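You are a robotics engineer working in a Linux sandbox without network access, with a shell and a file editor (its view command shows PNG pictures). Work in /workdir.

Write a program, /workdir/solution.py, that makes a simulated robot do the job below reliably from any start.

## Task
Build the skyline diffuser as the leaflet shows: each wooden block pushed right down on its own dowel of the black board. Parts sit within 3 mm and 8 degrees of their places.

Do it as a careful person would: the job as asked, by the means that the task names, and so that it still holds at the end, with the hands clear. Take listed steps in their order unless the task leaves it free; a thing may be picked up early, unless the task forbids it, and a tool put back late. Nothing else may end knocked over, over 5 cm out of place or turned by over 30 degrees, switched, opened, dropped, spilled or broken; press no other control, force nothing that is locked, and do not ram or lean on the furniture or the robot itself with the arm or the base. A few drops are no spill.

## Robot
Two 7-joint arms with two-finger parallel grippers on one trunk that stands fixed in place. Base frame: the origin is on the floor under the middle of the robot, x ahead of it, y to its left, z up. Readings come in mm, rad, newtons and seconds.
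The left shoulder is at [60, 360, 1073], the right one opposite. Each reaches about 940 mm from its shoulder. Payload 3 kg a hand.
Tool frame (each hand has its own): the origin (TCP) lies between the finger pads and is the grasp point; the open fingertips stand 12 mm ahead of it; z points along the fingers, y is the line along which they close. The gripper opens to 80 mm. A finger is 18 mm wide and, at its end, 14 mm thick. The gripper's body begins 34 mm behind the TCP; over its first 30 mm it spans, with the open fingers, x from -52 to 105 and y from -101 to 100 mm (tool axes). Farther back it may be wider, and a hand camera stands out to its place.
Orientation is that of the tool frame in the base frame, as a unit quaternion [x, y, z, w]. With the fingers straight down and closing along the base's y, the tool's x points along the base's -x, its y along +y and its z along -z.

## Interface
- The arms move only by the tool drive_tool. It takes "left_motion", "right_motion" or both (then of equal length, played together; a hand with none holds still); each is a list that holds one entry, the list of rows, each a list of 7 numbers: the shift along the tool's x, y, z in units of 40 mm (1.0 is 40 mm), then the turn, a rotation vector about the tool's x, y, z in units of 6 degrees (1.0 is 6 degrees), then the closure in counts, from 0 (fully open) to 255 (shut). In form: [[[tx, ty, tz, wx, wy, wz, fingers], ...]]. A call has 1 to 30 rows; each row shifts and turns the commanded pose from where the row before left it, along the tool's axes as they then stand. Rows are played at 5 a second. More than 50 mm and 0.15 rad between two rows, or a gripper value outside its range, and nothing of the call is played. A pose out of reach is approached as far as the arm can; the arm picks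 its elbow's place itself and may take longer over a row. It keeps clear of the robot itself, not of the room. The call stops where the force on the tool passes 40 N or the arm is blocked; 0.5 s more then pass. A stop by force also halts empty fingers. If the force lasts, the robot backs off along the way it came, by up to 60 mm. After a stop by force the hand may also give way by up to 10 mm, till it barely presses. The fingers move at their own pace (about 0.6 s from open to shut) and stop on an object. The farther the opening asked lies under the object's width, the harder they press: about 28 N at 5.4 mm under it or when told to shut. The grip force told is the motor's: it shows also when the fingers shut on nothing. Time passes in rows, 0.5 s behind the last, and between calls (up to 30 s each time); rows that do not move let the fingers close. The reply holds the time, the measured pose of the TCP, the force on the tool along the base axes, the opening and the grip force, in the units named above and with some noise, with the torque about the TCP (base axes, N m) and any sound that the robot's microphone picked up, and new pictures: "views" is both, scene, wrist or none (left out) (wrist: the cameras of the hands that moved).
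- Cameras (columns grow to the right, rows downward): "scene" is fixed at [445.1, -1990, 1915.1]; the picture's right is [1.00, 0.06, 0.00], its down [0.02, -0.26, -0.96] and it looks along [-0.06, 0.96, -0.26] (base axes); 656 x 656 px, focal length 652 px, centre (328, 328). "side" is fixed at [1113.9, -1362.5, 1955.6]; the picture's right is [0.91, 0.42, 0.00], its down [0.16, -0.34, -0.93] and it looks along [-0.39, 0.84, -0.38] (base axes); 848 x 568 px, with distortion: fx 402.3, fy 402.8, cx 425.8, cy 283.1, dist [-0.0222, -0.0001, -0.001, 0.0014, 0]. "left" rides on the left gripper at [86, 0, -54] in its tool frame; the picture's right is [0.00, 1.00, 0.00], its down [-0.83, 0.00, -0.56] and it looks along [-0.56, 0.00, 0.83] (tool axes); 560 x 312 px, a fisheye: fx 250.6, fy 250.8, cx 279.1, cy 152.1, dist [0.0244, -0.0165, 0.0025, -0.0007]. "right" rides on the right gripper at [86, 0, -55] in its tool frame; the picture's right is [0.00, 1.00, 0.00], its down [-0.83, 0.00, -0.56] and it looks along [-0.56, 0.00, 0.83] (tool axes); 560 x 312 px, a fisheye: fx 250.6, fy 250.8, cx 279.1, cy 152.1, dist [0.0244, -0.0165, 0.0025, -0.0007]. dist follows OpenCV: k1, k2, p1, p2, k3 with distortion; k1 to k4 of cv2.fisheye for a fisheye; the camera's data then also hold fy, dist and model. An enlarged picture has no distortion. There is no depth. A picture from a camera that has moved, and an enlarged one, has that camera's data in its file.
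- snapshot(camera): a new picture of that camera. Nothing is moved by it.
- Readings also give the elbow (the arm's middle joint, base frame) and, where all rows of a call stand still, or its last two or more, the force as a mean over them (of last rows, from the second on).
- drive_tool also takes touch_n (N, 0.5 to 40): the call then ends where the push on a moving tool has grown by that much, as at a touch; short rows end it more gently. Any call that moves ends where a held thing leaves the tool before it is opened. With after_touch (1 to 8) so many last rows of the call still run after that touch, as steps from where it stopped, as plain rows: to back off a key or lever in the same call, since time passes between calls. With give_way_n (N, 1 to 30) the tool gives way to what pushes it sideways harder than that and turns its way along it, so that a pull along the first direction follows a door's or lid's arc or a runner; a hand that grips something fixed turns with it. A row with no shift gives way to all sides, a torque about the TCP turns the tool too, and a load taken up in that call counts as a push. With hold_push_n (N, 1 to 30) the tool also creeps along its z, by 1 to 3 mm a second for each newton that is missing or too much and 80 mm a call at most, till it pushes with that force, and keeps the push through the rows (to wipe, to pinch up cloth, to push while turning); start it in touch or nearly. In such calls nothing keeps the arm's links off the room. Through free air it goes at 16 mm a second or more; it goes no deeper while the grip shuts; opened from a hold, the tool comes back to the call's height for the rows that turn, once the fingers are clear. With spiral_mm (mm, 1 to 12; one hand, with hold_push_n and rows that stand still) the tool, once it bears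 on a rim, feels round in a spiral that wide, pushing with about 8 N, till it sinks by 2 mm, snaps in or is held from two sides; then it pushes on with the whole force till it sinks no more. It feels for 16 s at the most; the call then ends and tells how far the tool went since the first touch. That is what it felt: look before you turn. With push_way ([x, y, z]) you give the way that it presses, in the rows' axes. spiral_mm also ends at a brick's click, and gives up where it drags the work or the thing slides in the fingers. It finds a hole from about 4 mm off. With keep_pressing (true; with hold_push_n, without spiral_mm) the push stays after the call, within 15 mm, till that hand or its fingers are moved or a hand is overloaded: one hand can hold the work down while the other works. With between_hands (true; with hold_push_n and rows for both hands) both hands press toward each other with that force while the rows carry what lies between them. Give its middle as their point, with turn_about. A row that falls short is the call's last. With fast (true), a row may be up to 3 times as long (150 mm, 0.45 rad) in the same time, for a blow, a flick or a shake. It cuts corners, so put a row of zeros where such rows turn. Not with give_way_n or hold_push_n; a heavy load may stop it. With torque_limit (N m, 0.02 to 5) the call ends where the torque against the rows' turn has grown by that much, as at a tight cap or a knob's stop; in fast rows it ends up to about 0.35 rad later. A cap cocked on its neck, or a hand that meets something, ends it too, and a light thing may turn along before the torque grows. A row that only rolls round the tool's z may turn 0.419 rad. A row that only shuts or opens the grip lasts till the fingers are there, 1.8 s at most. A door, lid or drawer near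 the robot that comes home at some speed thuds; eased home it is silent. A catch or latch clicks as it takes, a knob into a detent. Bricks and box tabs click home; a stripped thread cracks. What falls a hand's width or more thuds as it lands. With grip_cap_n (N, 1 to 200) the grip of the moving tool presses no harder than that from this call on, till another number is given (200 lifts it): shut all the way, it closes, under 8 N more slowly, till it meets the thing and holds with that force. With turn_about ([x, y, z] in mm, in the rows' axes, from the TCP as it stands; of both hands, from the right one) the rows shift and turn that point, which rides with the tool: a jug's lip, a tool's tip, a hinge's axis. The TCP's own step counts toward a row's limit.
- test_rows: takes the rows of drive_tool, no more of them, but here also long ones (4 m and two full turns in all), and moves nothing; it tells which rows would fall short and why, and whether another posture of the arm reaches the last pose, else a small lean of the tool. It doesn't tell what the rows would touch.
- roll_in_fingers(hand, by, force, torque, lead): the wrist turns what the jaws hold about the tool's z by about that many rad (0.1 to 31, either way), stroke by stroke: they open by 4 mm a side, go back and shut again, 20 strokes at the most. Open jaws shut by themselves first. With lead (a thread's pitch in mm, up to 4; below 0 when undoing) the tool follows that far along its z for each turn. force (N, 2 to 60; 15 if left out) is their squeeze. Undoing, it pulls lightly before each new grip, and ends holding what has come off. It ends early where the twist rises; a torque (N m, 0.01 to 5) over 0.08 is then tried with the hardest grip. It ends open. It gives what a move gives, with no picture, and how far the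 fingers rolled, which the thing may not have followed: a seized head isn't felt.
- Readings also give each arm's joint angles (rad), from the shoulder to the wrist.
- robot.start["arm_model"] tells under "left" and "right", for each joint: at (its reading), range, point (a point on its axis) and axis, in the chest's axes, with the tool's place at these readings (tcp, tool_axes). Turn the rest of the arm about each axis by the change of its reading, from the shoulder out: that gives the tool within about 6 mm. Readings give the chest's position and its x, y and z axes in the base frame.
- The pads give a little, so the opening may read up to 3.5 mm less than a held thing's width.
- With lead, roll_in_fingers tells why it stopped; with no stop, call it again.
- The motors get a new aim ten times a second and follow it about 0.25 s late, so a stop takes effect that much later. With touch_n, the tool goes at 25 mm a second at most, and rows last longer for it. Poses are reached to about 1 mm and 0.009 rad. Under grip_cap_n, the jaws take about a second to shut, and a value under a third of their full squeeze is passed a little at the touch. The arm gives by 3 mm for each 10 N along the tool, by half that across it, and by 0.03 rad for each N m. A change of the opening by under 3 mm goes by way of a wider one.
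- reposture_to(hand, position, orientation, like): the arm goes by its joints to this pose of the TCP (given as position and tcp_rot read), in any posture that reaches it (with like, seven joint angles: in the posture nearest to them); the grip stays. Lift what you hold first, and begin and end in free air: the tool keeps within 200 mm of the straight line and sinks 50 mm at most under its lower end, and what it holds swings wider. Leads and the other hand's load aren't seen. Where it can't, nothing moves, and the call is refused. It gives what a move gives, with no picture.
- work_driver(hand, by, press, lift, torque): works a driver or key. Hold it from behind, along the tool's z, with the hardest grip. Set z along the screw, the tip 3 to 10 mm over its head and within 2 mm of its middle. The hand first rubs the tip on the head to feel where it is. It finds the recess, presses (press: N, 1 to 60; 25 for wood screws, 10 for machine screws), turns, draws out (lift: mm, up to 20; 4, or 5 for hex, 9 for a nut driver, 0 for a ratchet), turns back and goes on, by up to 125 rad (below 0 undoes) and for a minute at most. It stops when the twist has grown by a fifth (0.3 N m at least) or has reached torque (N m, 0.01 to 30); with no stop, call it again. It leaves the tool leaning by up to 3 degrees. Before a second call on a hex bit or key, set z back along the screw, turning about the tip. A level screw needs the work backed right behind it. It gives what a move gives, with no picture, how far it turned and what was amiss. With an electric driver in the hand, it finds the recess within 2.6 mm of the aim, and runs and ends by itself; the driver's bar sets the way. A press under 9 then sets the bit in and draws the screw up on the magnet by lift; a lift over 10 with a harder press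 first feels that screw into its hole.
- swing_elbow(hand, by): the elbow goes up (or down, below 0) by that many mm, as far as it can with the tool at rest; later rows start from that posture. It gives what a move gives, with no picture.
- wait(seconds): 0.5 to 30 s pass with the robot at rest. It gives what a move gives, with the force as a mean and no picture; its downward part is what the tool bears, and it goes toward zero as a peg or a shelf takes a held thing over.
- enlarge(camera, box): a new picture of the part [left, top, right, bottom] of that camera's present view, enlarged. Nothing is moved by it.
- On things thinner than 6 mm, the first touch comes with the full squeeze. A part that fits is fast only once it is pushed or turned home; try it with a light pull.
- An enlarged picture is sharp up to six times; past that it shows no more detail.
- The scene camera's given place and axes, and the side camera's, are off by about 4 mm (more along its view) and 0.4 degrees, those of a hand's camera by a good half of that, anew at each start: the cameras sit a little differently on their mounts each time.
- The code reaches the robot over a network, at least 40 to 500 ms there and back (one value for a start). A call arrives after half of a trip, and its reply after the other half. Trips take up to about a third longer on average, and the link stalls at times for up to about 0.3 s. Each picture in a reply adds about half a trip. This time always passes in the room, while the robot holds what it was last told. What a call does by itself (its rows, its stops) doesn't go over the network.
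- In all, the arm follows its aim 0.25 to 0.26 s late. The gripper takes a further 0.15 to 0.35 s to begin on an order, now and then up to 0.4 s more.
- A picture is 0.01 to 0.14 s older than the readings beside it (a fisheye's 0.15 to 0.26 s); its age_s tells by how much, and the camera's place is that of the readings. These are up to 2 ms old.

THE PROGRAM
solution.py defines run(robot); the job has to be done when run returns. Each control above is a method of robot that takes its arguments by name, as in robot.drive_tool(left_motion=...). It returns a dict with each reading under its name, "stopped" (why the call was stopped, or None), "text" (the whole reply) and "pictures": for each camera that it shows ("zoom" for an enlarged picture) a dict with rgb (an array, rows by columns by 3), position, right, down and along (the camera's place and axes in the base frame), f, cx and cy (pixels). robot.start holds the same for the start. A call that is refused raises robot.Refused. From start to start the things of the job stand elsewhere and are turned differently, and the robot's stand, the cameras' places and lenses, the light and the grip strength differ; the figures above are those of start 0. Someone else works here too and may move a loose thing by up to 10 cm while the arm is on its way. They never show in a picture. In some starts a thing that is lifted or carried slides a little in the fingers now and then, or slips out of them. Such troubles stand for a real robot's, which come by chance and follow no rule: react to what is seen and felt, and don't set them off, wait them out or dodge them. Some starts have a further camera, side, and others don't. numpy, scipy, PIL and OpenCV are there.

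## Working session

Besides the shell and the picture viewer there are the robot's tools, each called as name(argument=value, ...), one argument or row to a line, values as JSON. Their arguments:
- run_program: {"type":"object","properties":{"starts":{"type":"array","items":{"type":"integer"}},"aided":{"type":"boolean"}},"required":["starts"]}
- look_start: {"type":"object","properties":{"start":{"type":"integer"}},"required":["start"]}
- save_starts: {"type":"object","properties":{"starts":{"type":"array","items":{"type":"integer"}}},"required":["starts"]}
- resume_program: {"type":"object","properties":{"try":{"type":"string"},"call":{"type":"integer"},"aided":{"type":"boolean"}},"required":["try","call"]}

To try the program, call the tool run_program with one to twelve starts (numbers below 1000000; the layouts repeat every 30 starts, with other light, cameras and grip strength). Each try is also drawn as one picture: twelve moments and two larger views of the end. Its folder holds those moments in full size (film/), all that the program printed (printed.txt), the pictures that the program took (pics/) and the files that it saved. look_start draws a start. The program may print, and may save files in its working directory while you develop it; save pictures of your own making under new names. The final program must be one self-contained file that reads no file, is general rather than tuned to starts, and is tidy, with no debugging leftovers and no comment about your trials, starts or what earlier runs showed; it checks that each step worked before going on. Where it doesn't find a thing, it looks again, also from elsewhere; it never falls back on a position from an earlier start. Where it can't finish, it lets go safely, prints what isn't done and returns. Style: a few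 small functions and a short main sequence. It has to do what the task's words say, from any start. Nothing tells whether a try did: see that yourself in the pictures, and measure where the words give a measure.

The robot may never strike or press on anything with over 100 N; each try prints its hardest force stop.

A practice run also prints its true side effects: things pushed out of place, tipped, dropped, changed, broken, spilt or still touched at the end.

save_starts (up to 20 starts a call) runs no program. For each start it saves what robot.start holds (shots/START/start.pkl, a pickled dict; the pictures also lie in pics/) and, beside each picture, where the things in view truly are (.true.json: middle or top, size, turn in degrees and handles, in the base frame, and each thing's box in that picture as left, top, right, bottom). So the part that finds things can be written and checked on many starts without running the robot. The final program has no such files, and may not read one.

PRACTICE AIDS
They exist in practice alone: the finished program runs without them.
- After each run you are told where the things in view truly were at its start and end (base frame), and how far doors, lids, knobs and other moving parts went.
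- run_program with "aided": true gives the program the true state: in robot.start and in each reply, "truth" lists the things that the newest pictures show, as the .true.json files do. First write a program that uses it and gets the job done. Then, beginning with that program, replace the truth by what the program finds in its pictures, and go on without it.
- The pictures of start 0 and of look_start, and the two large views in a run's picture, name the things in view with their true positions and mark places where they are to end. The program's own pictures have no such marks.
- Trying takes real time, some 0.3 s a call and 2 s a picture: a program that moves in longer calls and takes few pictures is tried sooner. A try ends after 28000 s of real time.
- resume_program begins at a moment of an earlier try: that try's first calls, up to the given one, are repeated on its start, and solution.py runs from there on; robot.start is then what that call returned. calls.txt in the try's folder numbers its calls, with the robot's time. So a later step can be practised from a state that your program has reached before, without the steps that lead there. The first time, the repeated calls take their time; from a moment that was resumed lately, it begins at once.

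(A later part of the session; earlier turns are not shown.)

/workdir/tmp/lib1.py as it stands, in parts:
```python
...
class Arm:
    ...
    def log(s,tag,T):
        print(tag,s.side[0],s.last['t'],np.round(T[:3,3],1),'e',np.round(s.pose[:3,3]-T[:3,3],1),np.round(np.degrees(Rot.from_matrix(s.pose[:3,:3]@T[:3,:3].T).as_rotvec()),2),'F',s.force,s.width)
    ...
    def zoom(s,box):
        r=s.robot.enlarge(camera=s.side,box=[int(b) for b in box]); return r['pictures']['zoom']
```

```bash
cd /workdir; cat > src/a_base.py <<'E'
"""Build the skyline diffuser: every block goes down on its dowel, shortest blocks first.

The board is drawn near, the hand cameras are calibrated on it, and each block is then found,
gripped, measured in the fingers and lowered on its dowel by touch. Units are mm, degrees and N.
Poses are 4 x 4 matrices in the base frame unless a name says otherwise.
"""
import itertools
from dataclasses import dataclass
from functools import cached_property

import cv2
import numpy as np
from numpy.linalg import inv, norm
from scipy.optimize import linear_sum_assignment
from scipy.spatial.transform import Rotation

# The kit: the leaflet's steps with each block's height, and its plan "from above".
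HEIGHT = {"cream": 30, "orange": 55, "brown": 80, "teal": 105}
PLAN = [["teal", "brown", "orange", "cream"],
        ["cream", "orange", "brown", "teal"],
        ["brown", "cream", "teal", "orange"],
        ["plate", "teal", "cream", "brown"]]
CELLS = {(row, col): kind for row, line in enumerate(PLAN) for col, kind in enumerate(line) if kind in HEIGHT}
PLATE = (3, 0)
WIDTH, PITCH = 40, 41.5
BOARD_HALF, RAIL_INSIDE = 100, 83.4
FLOOR, RAIL_TOP, DOWEL_TIP = 25, 33, 41  # heights over the board's foot

# The table: its height, the strip that is worked on, and where both arms reach the whole board.
TABLE = 740
WORK_X, WORK_Y = (545, 945), (-650, 700)
BOARD_X = 660

SIDES = {"left": 1, "right": -1}


class Trouble(Exception):
    """The job cannot go on."""


# ---------------------------------------------------------------- geometry

def frame(position=(0, 0, 0), turn=(0, 0, 0)):
    """A pose from a position and a rotation vector."""
    pose = np.eye(4)
    pose[:3, :3] = Rotation.from_rotvec(np.array(turn, float), degrees=True).as_matrix()
    pose[:3, 3] = position
    return pose


def level(position, yaw):
    return frame(position, (0, 0, yaw))


def pointing_down(position, yaw=0, lean=0):
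    """A tool pose: at yaw 0 the camera is on the robot's side, and lean swings the fingers ahead."""
    return level(position, yaw) @ frame(turn=(0, 180 - lean, 0))


def shifted(pose, by):
    return frame(by) @ pose


def at_height(pose, z):
    return shifted(pose, (0, 0, z - pose[2, 3]))


def apply(pose, points):
    return np.asarray(points, float) @ pose[:3, :3].T + pose[:3, 3]


def heading(vector):
    return np.degrees(np.arctan2(vector[1], vector[0]))


def wrap(angle, period=360):
    return (angle + period / 2) % period - period / 2


def turn_between(first, second):
    """The rotation vector from one pose to another, in the first one's axes."""
    return Rotation.from_matrix(first[:3, :3].T @ second[:3, :3]).as_rotvec(degrees=True)


def cell_centre(cell):
    """Where a cell's dowel stands, in the board's frame."""
    return np.array([(1.5 - cell[0]) * PITCH, (1.5 - cell[1]) * PITCH, FLOOR])


CORNERS = np.array(list(itertools.product((-1, 1), repeat=3)))
QUARTER_TURNS = [level((0, 0, 0), yaw) for yaw in (0, 90, 180, 270)]


@dataclass(eq=False)
class Box:
    pose: np.ndarray  # of its middle
    half: np.ndarray

    @classmethod
    def between(cls, pose, low, high):
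        return cls(pose @ frame(np.add(low, high) / 2), np.abs(np.subtract(high, low)) / 2)

    def corners(self, margin=0):
        return apply(self.pose, CORNERS * (self.half + margin))

    def hides(self, eye, points, margin):
        """Which of the points lie behind the box, or in it, as seen from eye."""
        back = inv(self.pose)
        start = apply(back, eye)
        rays = apply(back, points) - start + 1e-9
        near, far = (-self.half - margin - start) / rays, (self.half + margin - start) / rays
        enters, leaves = np.minimum(near, far).max(1), np.maximum(near, far).min(1)
        return (enters < leaves) & (enters < 1) & (leaves > 0)


def gaps(firsts, seconds):
    """For every pair of boxes, their widest separation along a face normal or a pair of edges."""
    a, b = np.array([box.pose for box in firsts])[:, None], np.array([box.pose for box in seconds])[None]
    a, b = np.broadcast_arrays(a, b)
    axes_a, axes_b = a[..., :3, :3].swapaxes(-1, -2), b[..., :3, :3].swapaxes(-1, -2)
    crossed = np.cross(axes_a[:, :, :, None], axes_b[:, :, None]).reshape(*a.shape[:2], 9, 3)
    length = norm(crossed, axis=-1, keepdims=True)
    crossed = np.where(length > 1e-3, crossed / np.maximum(length, 1e-3), axes_a[:, :, :1])
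    axes = np.concatenate([axes_a, axes_b, crossed], axis=2)
    spread = (np.abs(axes @ a[..., :3, :3]) * np.array([box.half for box in firsts])[:, None, None]).sum(-1)
    spread += (np.abs(axes @ b[..., :3, :3]) * np.array([box.half for box in seconds])[None, :, None]).sum(-1)
    return (np.abs(axes @ (b - a)[..., :3, 3:])[..., 0] - spread).max(-1)


@dataclass(eq=False)
class Block:
    kind: str
    pose: np.ndarray  # of its middle, with z pointing away from the hole

    @property
    def half(self):
        return np.array([WIDTH, WIDTH, HEIGHT[self.kind]]) / 2

    @property
    def box(self):
        return Box(self.pose, self.half)

    @property
    def top(self):
        return self.box.corners()[:, 2].max()

    @property
    def bottom(self):
        return self.box.corners()[:, 2].min()

    @property
    def shape(self):
        """The block as one convex solid with eased edges."""
        return [np.vstack([CORNERS * (self.half - 0.8 * (1 - axis)) for axis in np.eye(3)])]


def seated_block(board, cell):
    return Block(CELLS[cell], board @ frame(cell_centre(cell) + (0, 0, HEIGHT[CELLS[cell]] / 2)))


def board_box(board, top=RAIL_TOP):
    return Box.between(board, (-BOARD_HALF, -BOARD_HALF, 0), (BOARD_HALF, BOARD_HALF, top))


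def finger_boxes(tool, opening):
    """Each finger as three steps, since it thickens toward the hand."""
    steps = ((12, -4, 14), (-4, -16, 19), (-16, -34, 24.5))
    return [Box.between(tool, (-9.5, side * opening / 2, low), (9.5, side * (opening / 2 + thick), high))
            for side in (-1, 1) for low, high, thick in steps]


def hand_boxes(tool, opening):
    """The fingers, the gripper's body, what stands out from it on both sides, and the wrist."""
    parts = (((-21, -102, -34), (21, 102, -64)), ((-32, -104, -64), (32, 104, -105)),
             ((-52, -32, -34), (-21, 32, -90)), ((68, -17, -48), (105, 17, -92)), ((-58, -58, -100), (58, 58, -230)))
    return finger_boxes(tool, opening) + [Box.between(tool, low, high) for low, high in parts]

E
cat > src/b_vision.py <<'E'

# ---------------------------------------------------------------- pictures

def camera_pose(picture):
    pose = frame(picture["position"])
    pose[:3, :3] = np.column_stack([picture["right"], picture["down"], picture["along"]])
    return pose


class Camera:
    """A hand camera: its nominal place on the tool, its calibration and its colour cast."""

    def __init__(self, place):
        self.place = place
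        self.correction = np.eye(4)
        self.grey = None


class View:
    """An undistorted picture of a hand camera."""

    def __init__(self, picture, camera, opening):
        self.camera, self.f = camera, picture["f"]
        self.centre = np.array([picture["cx"], picture["cy"]]) - 0.5
        self.given = camera_pose(picture)
        self.tool = self.given @ inv(camera.place)
        self.rgb = cv2.GaussianBlur(picture["rgb"].astype(np.float32), (0, 0), 0.7)
        self.size = self.rgb.shape[:2]
        self.hand = finger_boxes(self.tool, opening) + [Box.between(self.tool, (-21, -102, -34), (21, 102, -64))]
        if camera.grey is None:
            self.learn_grey()

    @property
    def pose(self):
        return self.given @ self.camera.correction

    @property
    def eye(self):
        return self.pose[:3, 3]

    def project(self, points):
        local = apply(inv(self.pose), points)
        return self.f * local[..., :2] / np.maximum(local[..., 2:], 1) + self.centre

    def inside(self, pixels, margin=0):
        return ((pixels >= margin) & (pixels <= np.array(self.size[::-1]) - 1 - margin)).all(-1)

    def read(self, image, points):
        """The image's values at these points of the room; zero outside the picture."""
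        pixels = self.project(points)
        inside = self.inside(pixels)
        cols, rows = np.moveaxis(np.rint(pixels * inside[..., None]).astype(int), -1, 0)
        return image[rows, cols] * inside.reshape(inside.shape + (1,) * (image.ndim - 2))

    def visible(self, points, boxes, margin=1.5):
        seen = self.inside(self.project(points), 4)
        for box in self.hand + list(boxes):
            seen &= ~box.hides(self.eye, points, margin)
        return seen

    def cover(self, boxes, margin=0):
        """The pixels that these boxes take up."""
        mask = np.zeros(self.size, np.uint8)
        for box in boxes:
            outline = cv2.convexHull(self.project(box.corners(margin)).astype(np.float32))
            cv2.fillConvexPoly(mask, np.rint(outline).astype(np.int32), 1)
        return mask > 0

    def learn_grey(self):
        """Take the bare front strip of the table as the measure of the light's colour."""
        points = np.array([(x, self.eye[1] + y, TABLE) for x in range(590, 700, 10) for y in range(-160, 161, 10)])
        self.camera.grey = np.median(self.read(self.rgb, points[self.visible(points, [])]), axis=0)

    @cached_property
    def tones(self):
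        """Redness, yellowness and lightness, each as a logarithm and relative to the table."""
        red, green, blue = np.moveaxis((cv2.GaussianBlur(self.rgb, (0, 0), 0.8) + 1) / self.camera.grey, -1, 0)
        return np.log(red / green), np.log(green / blue), np.log((red + green + blue) / 3)

    @cached_property
    def paint(self):
        """Which pixels have the colour of each kind of block; bare wood counts as cream."""
        red, yellow, light = self.tones
        teal = red < -0.15
        orange = red + 0.15 * light > 0.42
        cream = ~teal & ~orange & (yellow > 0.14) & (yellow > 1.5 * red) & (red < 0.3) & (light > -1.6)
        brown = ~orange & ~cream & (red > 0.17)
        return {"cream": cream, "orange": orange, "brown": brown, "teal": teal}

    @cached_property
    def plain(self):
        """The pixels that show neither a block's colour nor the hand."""
        return ~np.any(list(self.paint.values()), axis=0) & ~self.cover(self.hand, 2)


# ---------------------------------------------------------------- fitting outlines to edges

def outline(view, shape, pose, hiders):
    """Visible points on the silhouettes of the shape's solids, and their normals in the picture."""
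    points, normals = [], []
    for solid in shape:
        pixels = view.project(apply(pose, solid))
        first = cv2.convexHull(pixels.astype(np.float32), returnPoints=False)[:, 0]
        second = np.roll(first, -1)
        runs = pixels[second] - pixels[first]
        lengths = norm(runs, axis=1) + 1e-9
        ends = np.cumsum(lengths)
        along = np.linspace(0, ends[-1], int(np.clip(ends[-1] / 3, 8, 200)), endpoint=False) + 1e-6
        edge = np.minimum(np.searchsorted(ends, along), len(ends) - 1)
        rest = ((ends[edge] - along) / lengths[edge])[:, None]
        points.append(solid[first[edge]] * rest + solid[second[edge]] * (1 - rest))
        normals.append(runs[edge][:, ::-1] * (1, -1) / lengths[edge, None])
    points, normals = np.vstack(points), np.vstack(normals)
    seen = view.visible(apply(pose, points), hiders)
    return points[seen], normals[seen]


def contrast(view, pixels, normals, offsets):
    """The strength of the colour step across each normal, at offsets half a pixel apart."""
    offsets = np.r_[offsets[0] - 1, offsets[0] - 0.5, offsets, offsets[-1] + 0.5, offsets[-1] + 1]
    line = pixels[:, None] + normals[:, None] * offsets[:, None]
    tangents = (normals[:, ::-1] * (1, -1))[:, None]
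    colours = np.mean([cv2.remap(view.rgb, (line + side * tangents).astype(np.float32), None, cv2.INTER_LINEAR,
                                 borderMode=cv2.BORDER_REPLICATE) for side in (-1.5, 0, 1.5)], axis=0)
    return norm(colours[:, 4:] - colours[:, :-4], axis=2)


def find_edges(view, pixels, normals, reach):
    """How far along its normal each point's edge lies, and a weight that is zero where there is none."""
    offsets = np.arange(-np.ceil(reach) - 0.5, np.ceil(reach) + 0.6, 0.5)
    steps = contrast(view, pixels, normals, offsets)
    peaks = (steps[:, 1:-1] >= steps[:, :-2]) & (steps[:, 1:-1] > steps[:, 2:])
    best = np.argmax(peaks * np.sqrt(steps[:, 1:-1]) * np.exp(-0.5 * (offsets[1:-1] / reach) ** 2), axis=1)
    rows = np.arange(len(best))
    before, peak, after = steps[rows, best], steps[rows, best + 1], steps[rows, best + 2]
    between = np.clip(0.25 * (before - after) / np.minimum(before - 2 * peak + after, -1e-6), -0.25, 0.25)
    return offsets[best + 1] + between, peaks[rows, best] * np.clip((peak - 3) / 10, 0, 1)


def fit(views, shape, pose, slack, hiders=(), reaches=(4, 3, 2, 1.5, 1, 1), camera_slack=None):
    """Move a shape until its outlines lie on the pictures' edges.

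    slack is the doubt about the pose's shift and turn, in its own axes; reaches are how far, in mm,
    edges are sought in each round. With camera_slack the camera is calibrated along with the pose.
    Returns the pose and the share of the outline that lies on an edge.
    """
    doubt = np.maximum(np.r_[slack, camera_slack or [0] * 6], 1e-3)
    moved, share = np.zeros(12), 0
    for reach in reaches:
        rows, misses, weights, hits = [], [], [], []
        for view in views:
            points, normals = outline(view, shape, pose, hiders)
            if len(points) == 0:
                continue
            to_camera = inv(view.pose) @ pose
            local = apply(to_camera, points)
            scale = view.f / np.median(local[:, 2])
            miss, weight = find_edges(view, view.project(apply(pose, points)), normals, max(reach * scale, 1.5))
            slope = view.f / local[:, 2:] * np.c_[normals, -(normals * local[:, :2]).sum(1) / local[:, 2]]
            own = slope @ to_camera[:3, :3]
            rows.append(np.c_[own, np.radians(np.cross(points, own)), -slope, -np.radians(np.cross(local, slope))])
            misses.append(miss)
            weights.append(np.c_[weight, np.full(len(miss), max(reach * scale / 2, 0.6))])
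            hits.append((weight > 0) & (np.abs(miss) < max(0.8 * scale, 1)))
        if not rows:
            return pose, 0
        rows, misses, (weight, spread) = np.vstack(rows), np.concatenate(misses), np.vstack(weights).T
        step = np.zeros(12)
        for _ in range(4):
            trust = 0.2 * weight / (1 + ((misses - rows @ step) / spread) ** 2) ** 2
            step = np.linalg.solve(rows.T @ (rows * trust[:, None]) + np.diag(doubt ** -2),
                                   rows.T @ (misses * trust) - moved / doubt ** 2)
        moved += step
        pose = pose @ frame(step[:3], step[3:6])
        if camera_slack:
            views[0].camera.correction = views[0].camera.correction @ frame(step[6:9], step[9:])
        share = np.concatenate(hits).mean()
    return pose, share


# ---------------------------------------------------------------- the board

def board_shape(bare_cells):
    """The top of each rail, and the tip of each dowel that is still bare."""
    profile = ((RAIL_INSIDE, -1.8), (RAIL_INSIDE + 1.8, 0), (BOARD_HALF - 1.8, 0), (BOARD_HALF, -1.8))
    rail = [(x, y, RAIL_TOP - 0.3 + z) for x, z in profile for y in (-90, 90)]
    ring = np.array([(np.cos(a), np.sin(a), 0) for a in np.linspace(0, 2 * np.pi, 16, endpoint=False)])
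    dowel = np.vstack([ring * 3.8 + (0, 0, DOWEL_TIP - FLOOR - 1.1), ring * 2.7 + (0, 0, DOWEL_TIP - FLOOR)])
    return [apply(turn, rail) for turn in QUARTER_TURNS] + [dowel + cell_centre(cell) for cell in bare_cells]


def fit_board(views, board, seated, hiders, reaches=(3, 2, 1.5, 1, 1), camera_slack=None):
    """Refine the board's place on the table; seated are the cells that have their block."""
    joints = [Box.between(board @ turn, (80, 80, 0), (104, 104, RAIL_TOP)) for turn in QUARTER_TURNS]
    blocks = [seated_block(board, cell).box for cell in seated]
    return fit(views, board_shape(CELLS.keys() - seated), board, (10, 10, 0, 0, 0, 5),
               joints + blocks + list(hiders), reaches, camera_slack)


def spot_board(views):
    """Roughly where the board is, by its square of bare wood; which corner is which stays open."""
    xs, ys = np.arange(450, 1050, 2.0), np.arange(-400, 450, 2.0)
    grid = np.stack([*np.meshgrid(xs, ys, indexing="ij"), np.full((len(xs), len(ys)), TABLE + RAIL_TOP)], -1)
    wood = np.mean([view.read(view.paint["cream"], grid) for view in views], axis=0).astype(np.float32)
    across = np.stack(np.meshgrid(*[np.arange(-160, 161, 2.0)] * 2, indexing="ij"), -1)
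    best = (-np.inf, None)
    for yaw in range(-45, 45, 2):
        out = np.abs(across @ level((0, 0, 0), yaw)[:2, :2]).max(-1)
        rails, beside = (out > 85) & (out < 99), (out > 70) & (out < 82) | (out > 102) & (out < 114)
        match = cv2.filter2D(wood, -1, rails / rails.sum() - beside / beside.sum(), borderType=cv2.BORDER_CONSTANT)
        if match.max() > best[0]:
            i, j = np.unravel_index(match.argmax(), match.shape)
            best = (match.max(), level((xs[i], ys[j], TABLE), yaw))
    return best[1]


def plate_shine(views, board):
    """How much brighter and yellower than the black floor the plate's cell looks."""
    points = apply(board, [cell_centre(PLATE) + (x, y, 0) for x in (-12, 12) for y in (-12, 0, 12)])
    return np.mean([np.median(view.read(view.tones[1] + view.tones[2] + 1, points)) for view in views])


# ---------------------------------------------------------------- the blocks

def resting_poses(kind):
    """The orientations in which a block can stand or lie, each with the height of its middle."""
    standing = [level((0, 0, HEIGHT[kind] / 2), yaw) for yaw in range(0, 90, 10)]
    lying = [level((0, 0, WIDTH / 2), yaw) @ frame(turn=(0, 90, 0)) for yaw in range(0, 180, 10)]
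    return standing + lying


def evidence(view, kind, known):
    """+1 where the picture shows this colour and nothing known explains it, -1 where it shows no block."""
    return (view.paint[kind] & ~view.cover(known + view.hand, 1.5)).astype(np.int8) - view.plain


def agreement(views, block, hiders):
    """The share of the block's visible faces that has its colour, and how many of their points show."""
    grid = np.array([p for p in itertools.product((-1, -0.7, 0, 0.7, 1), repeat=3) if np.sum(np.abs(p) == 1) == 1])
    points, normals = apply(block.pose, grid * block.half), np.trunc(grid) @ block.pose[:3, :3].T
    hits = []
    for view in views:
        rays = view.eye - points
        seen = ((normals * rays).sum(1) > 0.25 * norm(rays, axis=1)) & view.visible(points, hiders, 0.5)
        hits.extend(view.read(view.paint[block.kind], points[seen]))
    return (np.mean(hits) if hits else 0), len(hits)


def guess_blocks(views, kind, known, count=6):
    """The likeliest few poses of one more block of this kind, from its colour alone."""
    maps = [evidence(view, kind, known) for view in views]
    half = Block(kind, np.eye(4)).half
    lattice = np.array([p for p in itertools.product((-1, 0, 1), repeat=3) if np.sum(np.abs(p)) >= 2])
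    grid = np.array([(x, y, TABLE + 3) for x in range(*WORK_X, 5) for y in range(*WORK_Y, 5)], float)

    def tally(points):
        return np.array([view.read(image, points) for view, image in zip(views, maps)])

    guesses, middles = [], {}
    for rest in resting_poses(kind):
        if rest[2, 3] not in middles:
            votes = tally(grid + rest[:3, 3])
            middles[rest[2, 3]] = grid[((votes > 0).sum(0) >= 2) & ((votes < 0).sum(0) <= len(views) // 4)]
        places = middles[rest[2, 3]]
        within = tally(places[:, None] + apply(rest, lattice * (half - 3))).mean(2).sum(0)
        around = (tally(places[:, None] + apply(rest, lattice * (half + 7))) > 0).mean(2).sum(0)
        scores = within - around
        guesses += [(scores[i], shifted(rest, places[i])) for i in np.argsort(-scores)[:20] if scores[i] > 0.3]
    chosen = []
    for _, pose in sorted(guesses, key=lambda guess: -guess[0]):
        if len(chosen) < count and all(norm((pose - other)[:3, 3]) > 12 for other in chosen):
            chosen.append(pose)
    return [Block(kind, pose) for pose in chosen]


def next_block(views, kind, known):
    """One more block of this kind that the known boxes do not account for, or None."""
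    for block in guess_blocks(views, kind, known):
        block.pose, share = fit(views, block.shape, block.pose, (6, 6, 6, 2, 2, 10), known)
        colour, _ = agreement(views, block, known)
        if share > 0.45 and colour > 0.6 and gaps([block.box], known).min() > -4:
            return block
    return None

E
cat > tmp/dev.py <<'E'
import sys, json, glob, re, time, numpy as np, cv2
src=''.join(open(f).read() for f in sorted(glob.glob('/workdir/src/[a-c]_*.py')))
exec(compile(src,'src','exec'))
np.set_printoptions(precision=2,suppress=True,linewidth=150)
def load(f):
    c=json.load(open(f[:-4]+'.json')); c['rgb']=cv2.imread(f)[:,:,::-1].copy(); return c
def cams(run):
    out={}
    for s in SIDES:
        p=load(f'{run}/pics/000_{s}.png'); 
        place=frame((86,0,-54.5)); place[:3,:3]=np.array([[0,1,0],[-.8265,0,-.563],[-.563,0,.8265]]).T
        out[s]=Camera(place)
    return out
def draw(view,things,scale=1,labels=False):
    im=np.clip(view.rgb*1.25,0,255).astype('u1')
    if labels:
        im=im//3
        for k,c in zip(HEIGHT,((255,255,150),(255,100,0),(150,40,160),(0,200,200))): im[view.paint[k]]=c
    im=cv2.resize(im,None,fx=scale,fy=scale,interpolation=cv2.INTER_CUBIC)
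    for shape,pose,hid in things:
        pts,_=outline(view,shape,pose,hid)
        for p in view.project(apply(pose,pts)): cv2.circle(im,tuple(int(v) for v in ((p+.5)*scale-.5)*16),8,(0,255,0),-1,cv2.LINE_AA,4)
    return im[:,:,::-1]
def grid(ims,cols,f='/workdir/tmp/a.png'):
    ims=list(ims)+[ims[0]*0]*(-len(ims)%cols); cv2.imwrite(f,np.vstack([np.hstack(ims[i:i+cols]) for i in range(0,len(ims),cols)]))
def pstr(T): return f'{np.round(T[:3,3],1)} yaw {heading(T[:3,0]):.1f} tilt {np.degrees(np.arccos(np.clip(T[2,2],-1,1))):.1f}'
E
cat > tmp/t1.py <<'E'
exec(open('/workdir/tmp/dev.py').read())
run='runs/008_start0'; C=cams(run)
fs=sorted(glob.glob(run+'/pics/*zoom.png'))
views=[View(load(f),C['left'],32.6) for f in fs[5:8]]+[View(load(f),C['right'],80) for f in fs[13:16]]
t=time.time(); B=spot_board([views[0],views[3]]); print(pstr(B),time.time()-t)
print([plate_shine([views[0],views[3]],B@q) for q in QUARTER_TURNS])
B,sh=fit_board([views[0],views[3]],B,set(),[],(5,4,3,2,1.5,1)); print(pstr(B),sh,time.time()-t)
for s,ff,w in (('left',fs[:5],32.6),('right',fs[8:13],80)):
    vs=[View(load(f),C[s],w) for f in ff]
    B2,sh=fit_board(vs,B,set(),[],(5,4,3,2,1.5,1,1,1),(3,3,4,.4,.4,.4)); print(pstr(B2),sh,C[s].correction[:3,3],turn_between(np.eye(4),C[s].correction),time.time()-t)
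known=[board_box(B2)]; blocks=[]
for kind in reversed(HEIGHT):
    while (b:=next_block(views,kind,known)) is not None:
        print(kind,pstr(b.pose),round(b.bottom,1),agreement(views,b,known),round(time.time()-t,1)); known.append(b.box); blocks.append(b)
th=[(b.shape,b.pose,[o.box for o in blocks if o is not b]) for b in blocks]
grid([draw(v,th,1,l)[130:430] for l in (0,1) for v in views],3)
E
python3 tmp/t1.py
```

```text
[660. -26. 740.] yaw -3.0 tilt 0.0 0.9742724895477295
[np.float32(1.5559196), np.float32(0.12568752), np.float32(0.076382115), np.float32(0.06723319)]
[659.5 -27.8 740. ] yaw -2.7 tilt 0.0 0.6546762589928058 1.1825180053710938
[657.4 -27.4 740. ] yaw -2.8 tilt 0.0 0.9573856209150327 [ 0.03 -0.51  2.14] [ 0.35 -0.08  0.12] 2.1777639389038086
[656.5 -27.4 740. ] yaw -2.6 tilt 0.0 0.9421066054577913 [0.33 0.75 2.08] [ 0.17  0.15 -0.2 ] 3.701846122741699
teal [ 859.1 -360.1  797.3] yaw 10.3 tilt 0.2 744.7 (np.float64(1.0), 66) 5.4
teal [ 846.6 -289.1  797.8] yaw 10.3 tilt 0.4 745.1 (np.float64(0.9240506329113924), 79) 6.6
teal [ 871.6 -430.8  797.3] yaw 9.9 tilt 0.4 744.6 (np.float64(1.0), 62) 7.5
brown [846.7 137.1 785.7] yaw 0.9 tilt 0.3 745.6 (np.float64(0.9391304347826087), 115) 10.8
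brown [847.3 280.5 785.3] yaw -0.2 tilt 0.2 745.2 (np.float64(0.9292929292929293), 99) 12.2
brown [773.4 352.4 785.2] yaw 88.7 tilt 0.2 745.2 (np.float64(0.9833333333333333), 60) 13.4
brown [ 834.2 -218.3  785.6] yaw 10.7 tilt 0.4 745.4 (np.float64(0.9770114942528736), 87) 14.4
orange [ 773.7 -301.8  772.9] yaw 10.6 tilt 0.3 745.3 (np.float64(0.8615384615384616), 65) 17.7
orange [775.2 208.9 773.4] yaw 74.5 tilt 0.1 745.8 (np.float64(0.9027777777777778), 72) 18.6
orange [ 798.6 -443.6  772.4] yaw 10.4 tilt 0.3 744.7 (np.float64(0.8888888888888888), 54) 19.2
cream [773.3 280.5 760.9] yaw 89.2 tilt 0.1 745.9 (np.float64(0.6891891891891891), 74) 20.8
```

View /workdir/tmp/a.png

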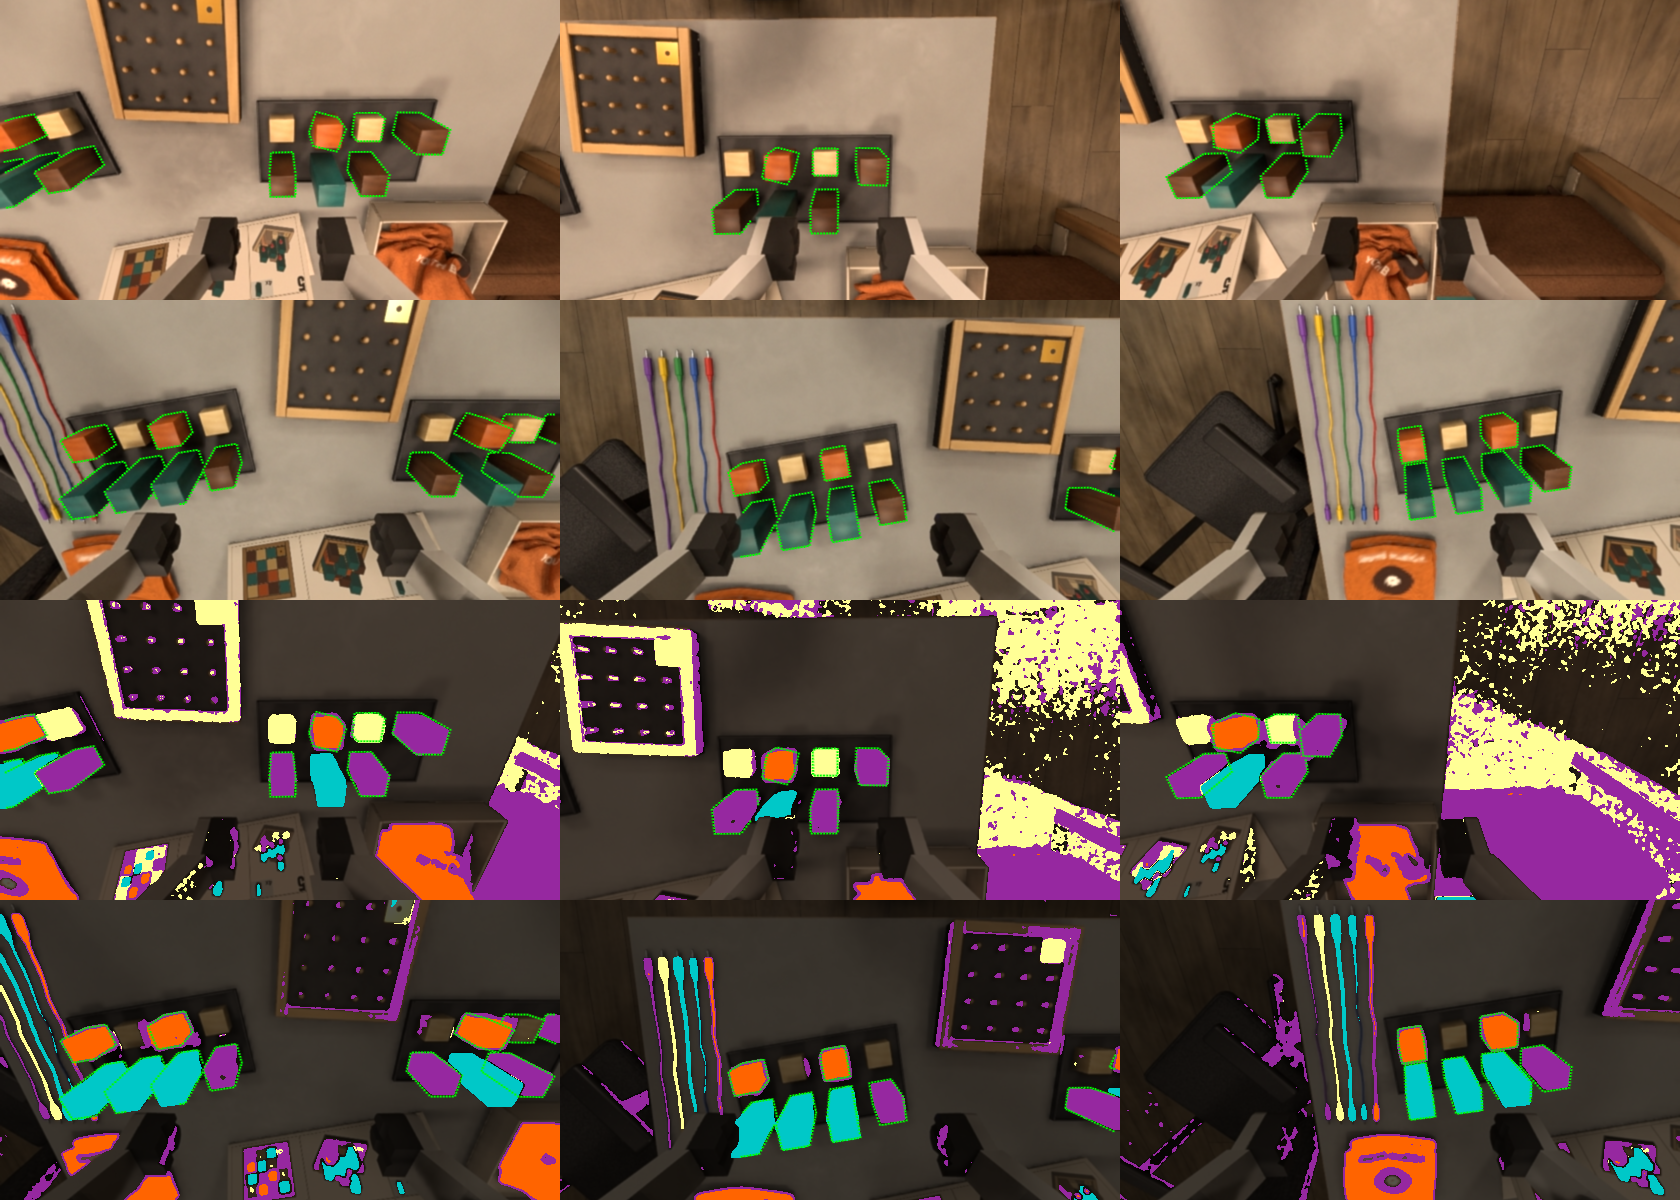

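```bash
cd /workdir; python3 - <<'E'
s=open('src/b_vision.py').read()
a=s.index('    def learn_grey'); b=s.index('    @cached_property\n    def tones')
s=s[:a]+'''    def learn_grey(self):
        """Take the table, the least coloured of what is light on it, as the measure of the light's colour."""
        points = np.array([(x, self.eye[1] + y, TABLE) for x in range(580, 920, 10) for y in range(-300, 301, 10)])
        colours = self.read(self.rgb, points[self.visible(points, [])]) + 1
        colours = colours[colours.sum(1) > 0.7 * np.percentile(colours.sum(1), 75)]
        warmth = colours[:, 0] / colours[:, 2]
        self.camera.grey = np.median(colours[warmth < np.percentile(warmth, 60)], axis=0)

'''+s[b:]
a=s.index('def agreement'); 
s=s[:a]+'''def agreement(views, block, hiders):
    """The shares of the block's visible faces that have its colour and that have no block's colour."""
    grid = np.array([p for p in itertools.product((-1, -0.7, 0, 0.7, 1), repeat=3) if np.sum(np.abs(p) == 1) == 1])
    points, normals = apply(block.pose, grid * block.half), np.trunc(grid) @ block.pose[:3, :3].T
    own, plain = [], []
    for view in views:
        rays = view.eye - points
        seen = ((normals * rays).sum(1) > 0.25 * norm(rays, axis=1)) & view.visible(points, hiders, 0.5)
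        own.extend(view.read(view.paint[block.kind], points[seen]))
        plain.extend(view.read(view.plain, points[seen]))
    return (np.mean(own), np.mean(plain)) if len(own) >= 4 else (0, 0)


def guess_blocks(views, kind, known, count=4):
    """The likeliest few poses of one more block of this kind, from its colour alone."""
    maps = [evidence(view, kind, known) for view in views]
    half = Block(kind, np.eye(4)).half
    lattice = np.array([p for p in itertools.product((-1, 0, 1), repeat=3) if np.sum(np.abs(p)) >= 2])
    grid = np.stack(np.meshgrid(np.arange(*WORK_X, 4), np.arange(*WORK_Y, 4), TABLE + 3), -1).reshape(-1, 3)

    def tally(points):
        return np.array([view.read(image, points) for view, image in zip(views, maps)])

    guesses, middles = [], {}
    for rest in resting_poses(kind):
        if rest[2, 3] not in middles:
            votes = tally(grid + rest[:3, 3])
            middles[rest[2, 3]] = grid[((votes > 0).sum(0) >= 2) & ((votes < 0).sum(0) <= len(views) // 4)]
        places = middles[rest[2, 3]]
        within = tally(places[:, None] + apply(rest, lattice * (half - 2))).mean(2).sum(0)
        around = (tally(places[:, None] + apply(rest, lattice * (half + 6))) > 0).mean(2).sum(0)
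        scores = within - around
        guesses += [(scores[i], shifted(rest, places[i])) for i in np.argsort(-scores)[:20] if scores[i] > 0.3]
    chosen = []
    for _, pose in sorted(guesses, key=lambda guess: -guess[0]):
        if all(norm((pose - other)[:3, 3]) > 12 or norm(turn_between(pose, other)) > 15 for other in chosen):
            chosen.append(pose)
        if len(chosen) == count:
            break
    return [Block(kind, pose) for pose in chosen]


def next_block(views, kind, known):
    """One more block of this kind that the known boxes do not account for, or None."""
    found = []
    for block in guess_blocks(views, kind, known):
        block.pose, share = fit(views, block.shape, block.pose, (6, 6, 6, 2, 2, 10), known)
        own, plain = agreement(views, block, known)
        if share > 0.4 and own > 0.5 and plain < 0.2 and gaps([block.box], known).min() > -4:
            found.append((share + own - plain, block))
    return max(found, key=lambda pair: pair[0])[1] if found else None

'''
s=s.replace('''        seen = self.inside(self.project(points), 4)
        for box in self.hand + list(boxes):
            seen &= ~box.hides(self.eye, points, margin)
        return seen
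''','''        return self.inside(self.project(points), 4) & ~hidden(points, self.eye, self.hand + list(boxes), margin)
''')
open('src/b_vision.py','w').write(s)
s=open('src/a_base.py').read()
a=s.index('    def hides'); b=s.index('def gaps')
s=s[:a]+'''
def hidden(points, eye, boxes, margin):
    """Which of the points lie behind one of the boxes, or in it, as seen from eye."""
    poses, half = np.array([box.pose for box in boxes]), np.array([box.half for box in boxes])[:, None] + margin
    start = (eye - poses[:, None, :3, 3]) @ poses[:, :3, :3]
    rays = (points - eye) @ poses[:, :3, :3] + 1e-9
    near, far = (-half - start) / rays, (half - start) / rays
    enters, leaves = np.minimum(near, far).max(2), np.maximum(near, far).min(2)
    return ((enters < leaves) & (enters < 1) & (leaves > 0)).any(0)


'''+s[b:]
open('src/a_base.py','w').write(s)
E
sed -i 's/agreement(views,b,known)/np.array(agreement(views,b,known))/' tmp/t1.py; python3 tmp/t1.py
```

```text
[658. -28. 740.] yaw -3.0 tilt 0.0 0.9306848049163818
[np.float32(1.6565633), np.float32(0.11696708), np.float32(0.086605236), np.float32(0.08974318)]
[659.5 -27.8 740. ] yaw -2.7 tilt 0.0 0.6519138755980861 1.0869667530059814
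[657.4 -27.4 740. ] yaw -2.8 tilt 0.0 0.9581808677469943 [ 0.03 -0.51  2.14] [ 0.35 -0.08  0.11] 1.9543993473052979
[656.5 -27.4 740. ] yaw -2.6 tilt 0.0 0.9421213666496685 [0.33 0.75 2.08] [ 0.17  0.15 -0.2 ] 2.80776309967041
teal [ 859.1 -360.1  797.3] yaw 10.3 tilt 0.2 744.7 [1. 0.] 4.7
teal [ 871.7 -430.9  797.2] yaw 9.8 tilt 0.4 744.5 [0.98 0.02] 6.1
teal [ 846.6 -289.1  797.8] yaw 10.3 tilt 0.4 745.1 [0.91 0.04] 7.4
teal [846.8 208.6 797.9] yaw 89.1 tilt 0.5 745.2 [0.91 0.04] 8.3
brown [846.8 137.  785.7] yaw 0.9 tilt 0.2 745.6 [0.97 0.02] 10.8
brown [847.2 280.5 785.3] yaw -0.2 tilt 0.2 745.2 [0.99 0.01] 13.0
brown [ 834.2 -218.4  785.6] yaw 10.8 tilt 0.4 745.4 [1. 0.] 14.7
brown [773.5 352.4 785.2] yaw -0.6 tilt 0.2 745.1 [0.98 0.02] 16.2
orange [773.1 208.6 773.2] yaw 1.0 tilt 0.4 745.6 [0.95 0.  ] 18.5
orange [ 773.8 -301.8  772.8] yaw 10.6 tilt 0.3 745.2 [0.86 0.  ] 19.4
orange [ 798.7 -443.9  772.1] yaw 8.9 tilt 0.3 744.5 [0.91 0.  ] 20.1
cream [773.1 136.7 761. ] yaw -0.1 tilt 0.1 745.9 [0.95 0.  ] 22.7
cream [ 761.5 -231.2  761. ] yaw 9.9 tilt 0.2 745.9 [0.95 0.02] 25.0
cream [773.2 280.4 761. ] yaw 89.2 tilt 0.1 745.9 [0.8  0.05] 27.1
cream [ 786.3 -372.7  760.1] yaw 10.1 tilt 0.2 745.0 [0.84 0.  ] 29.0
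```

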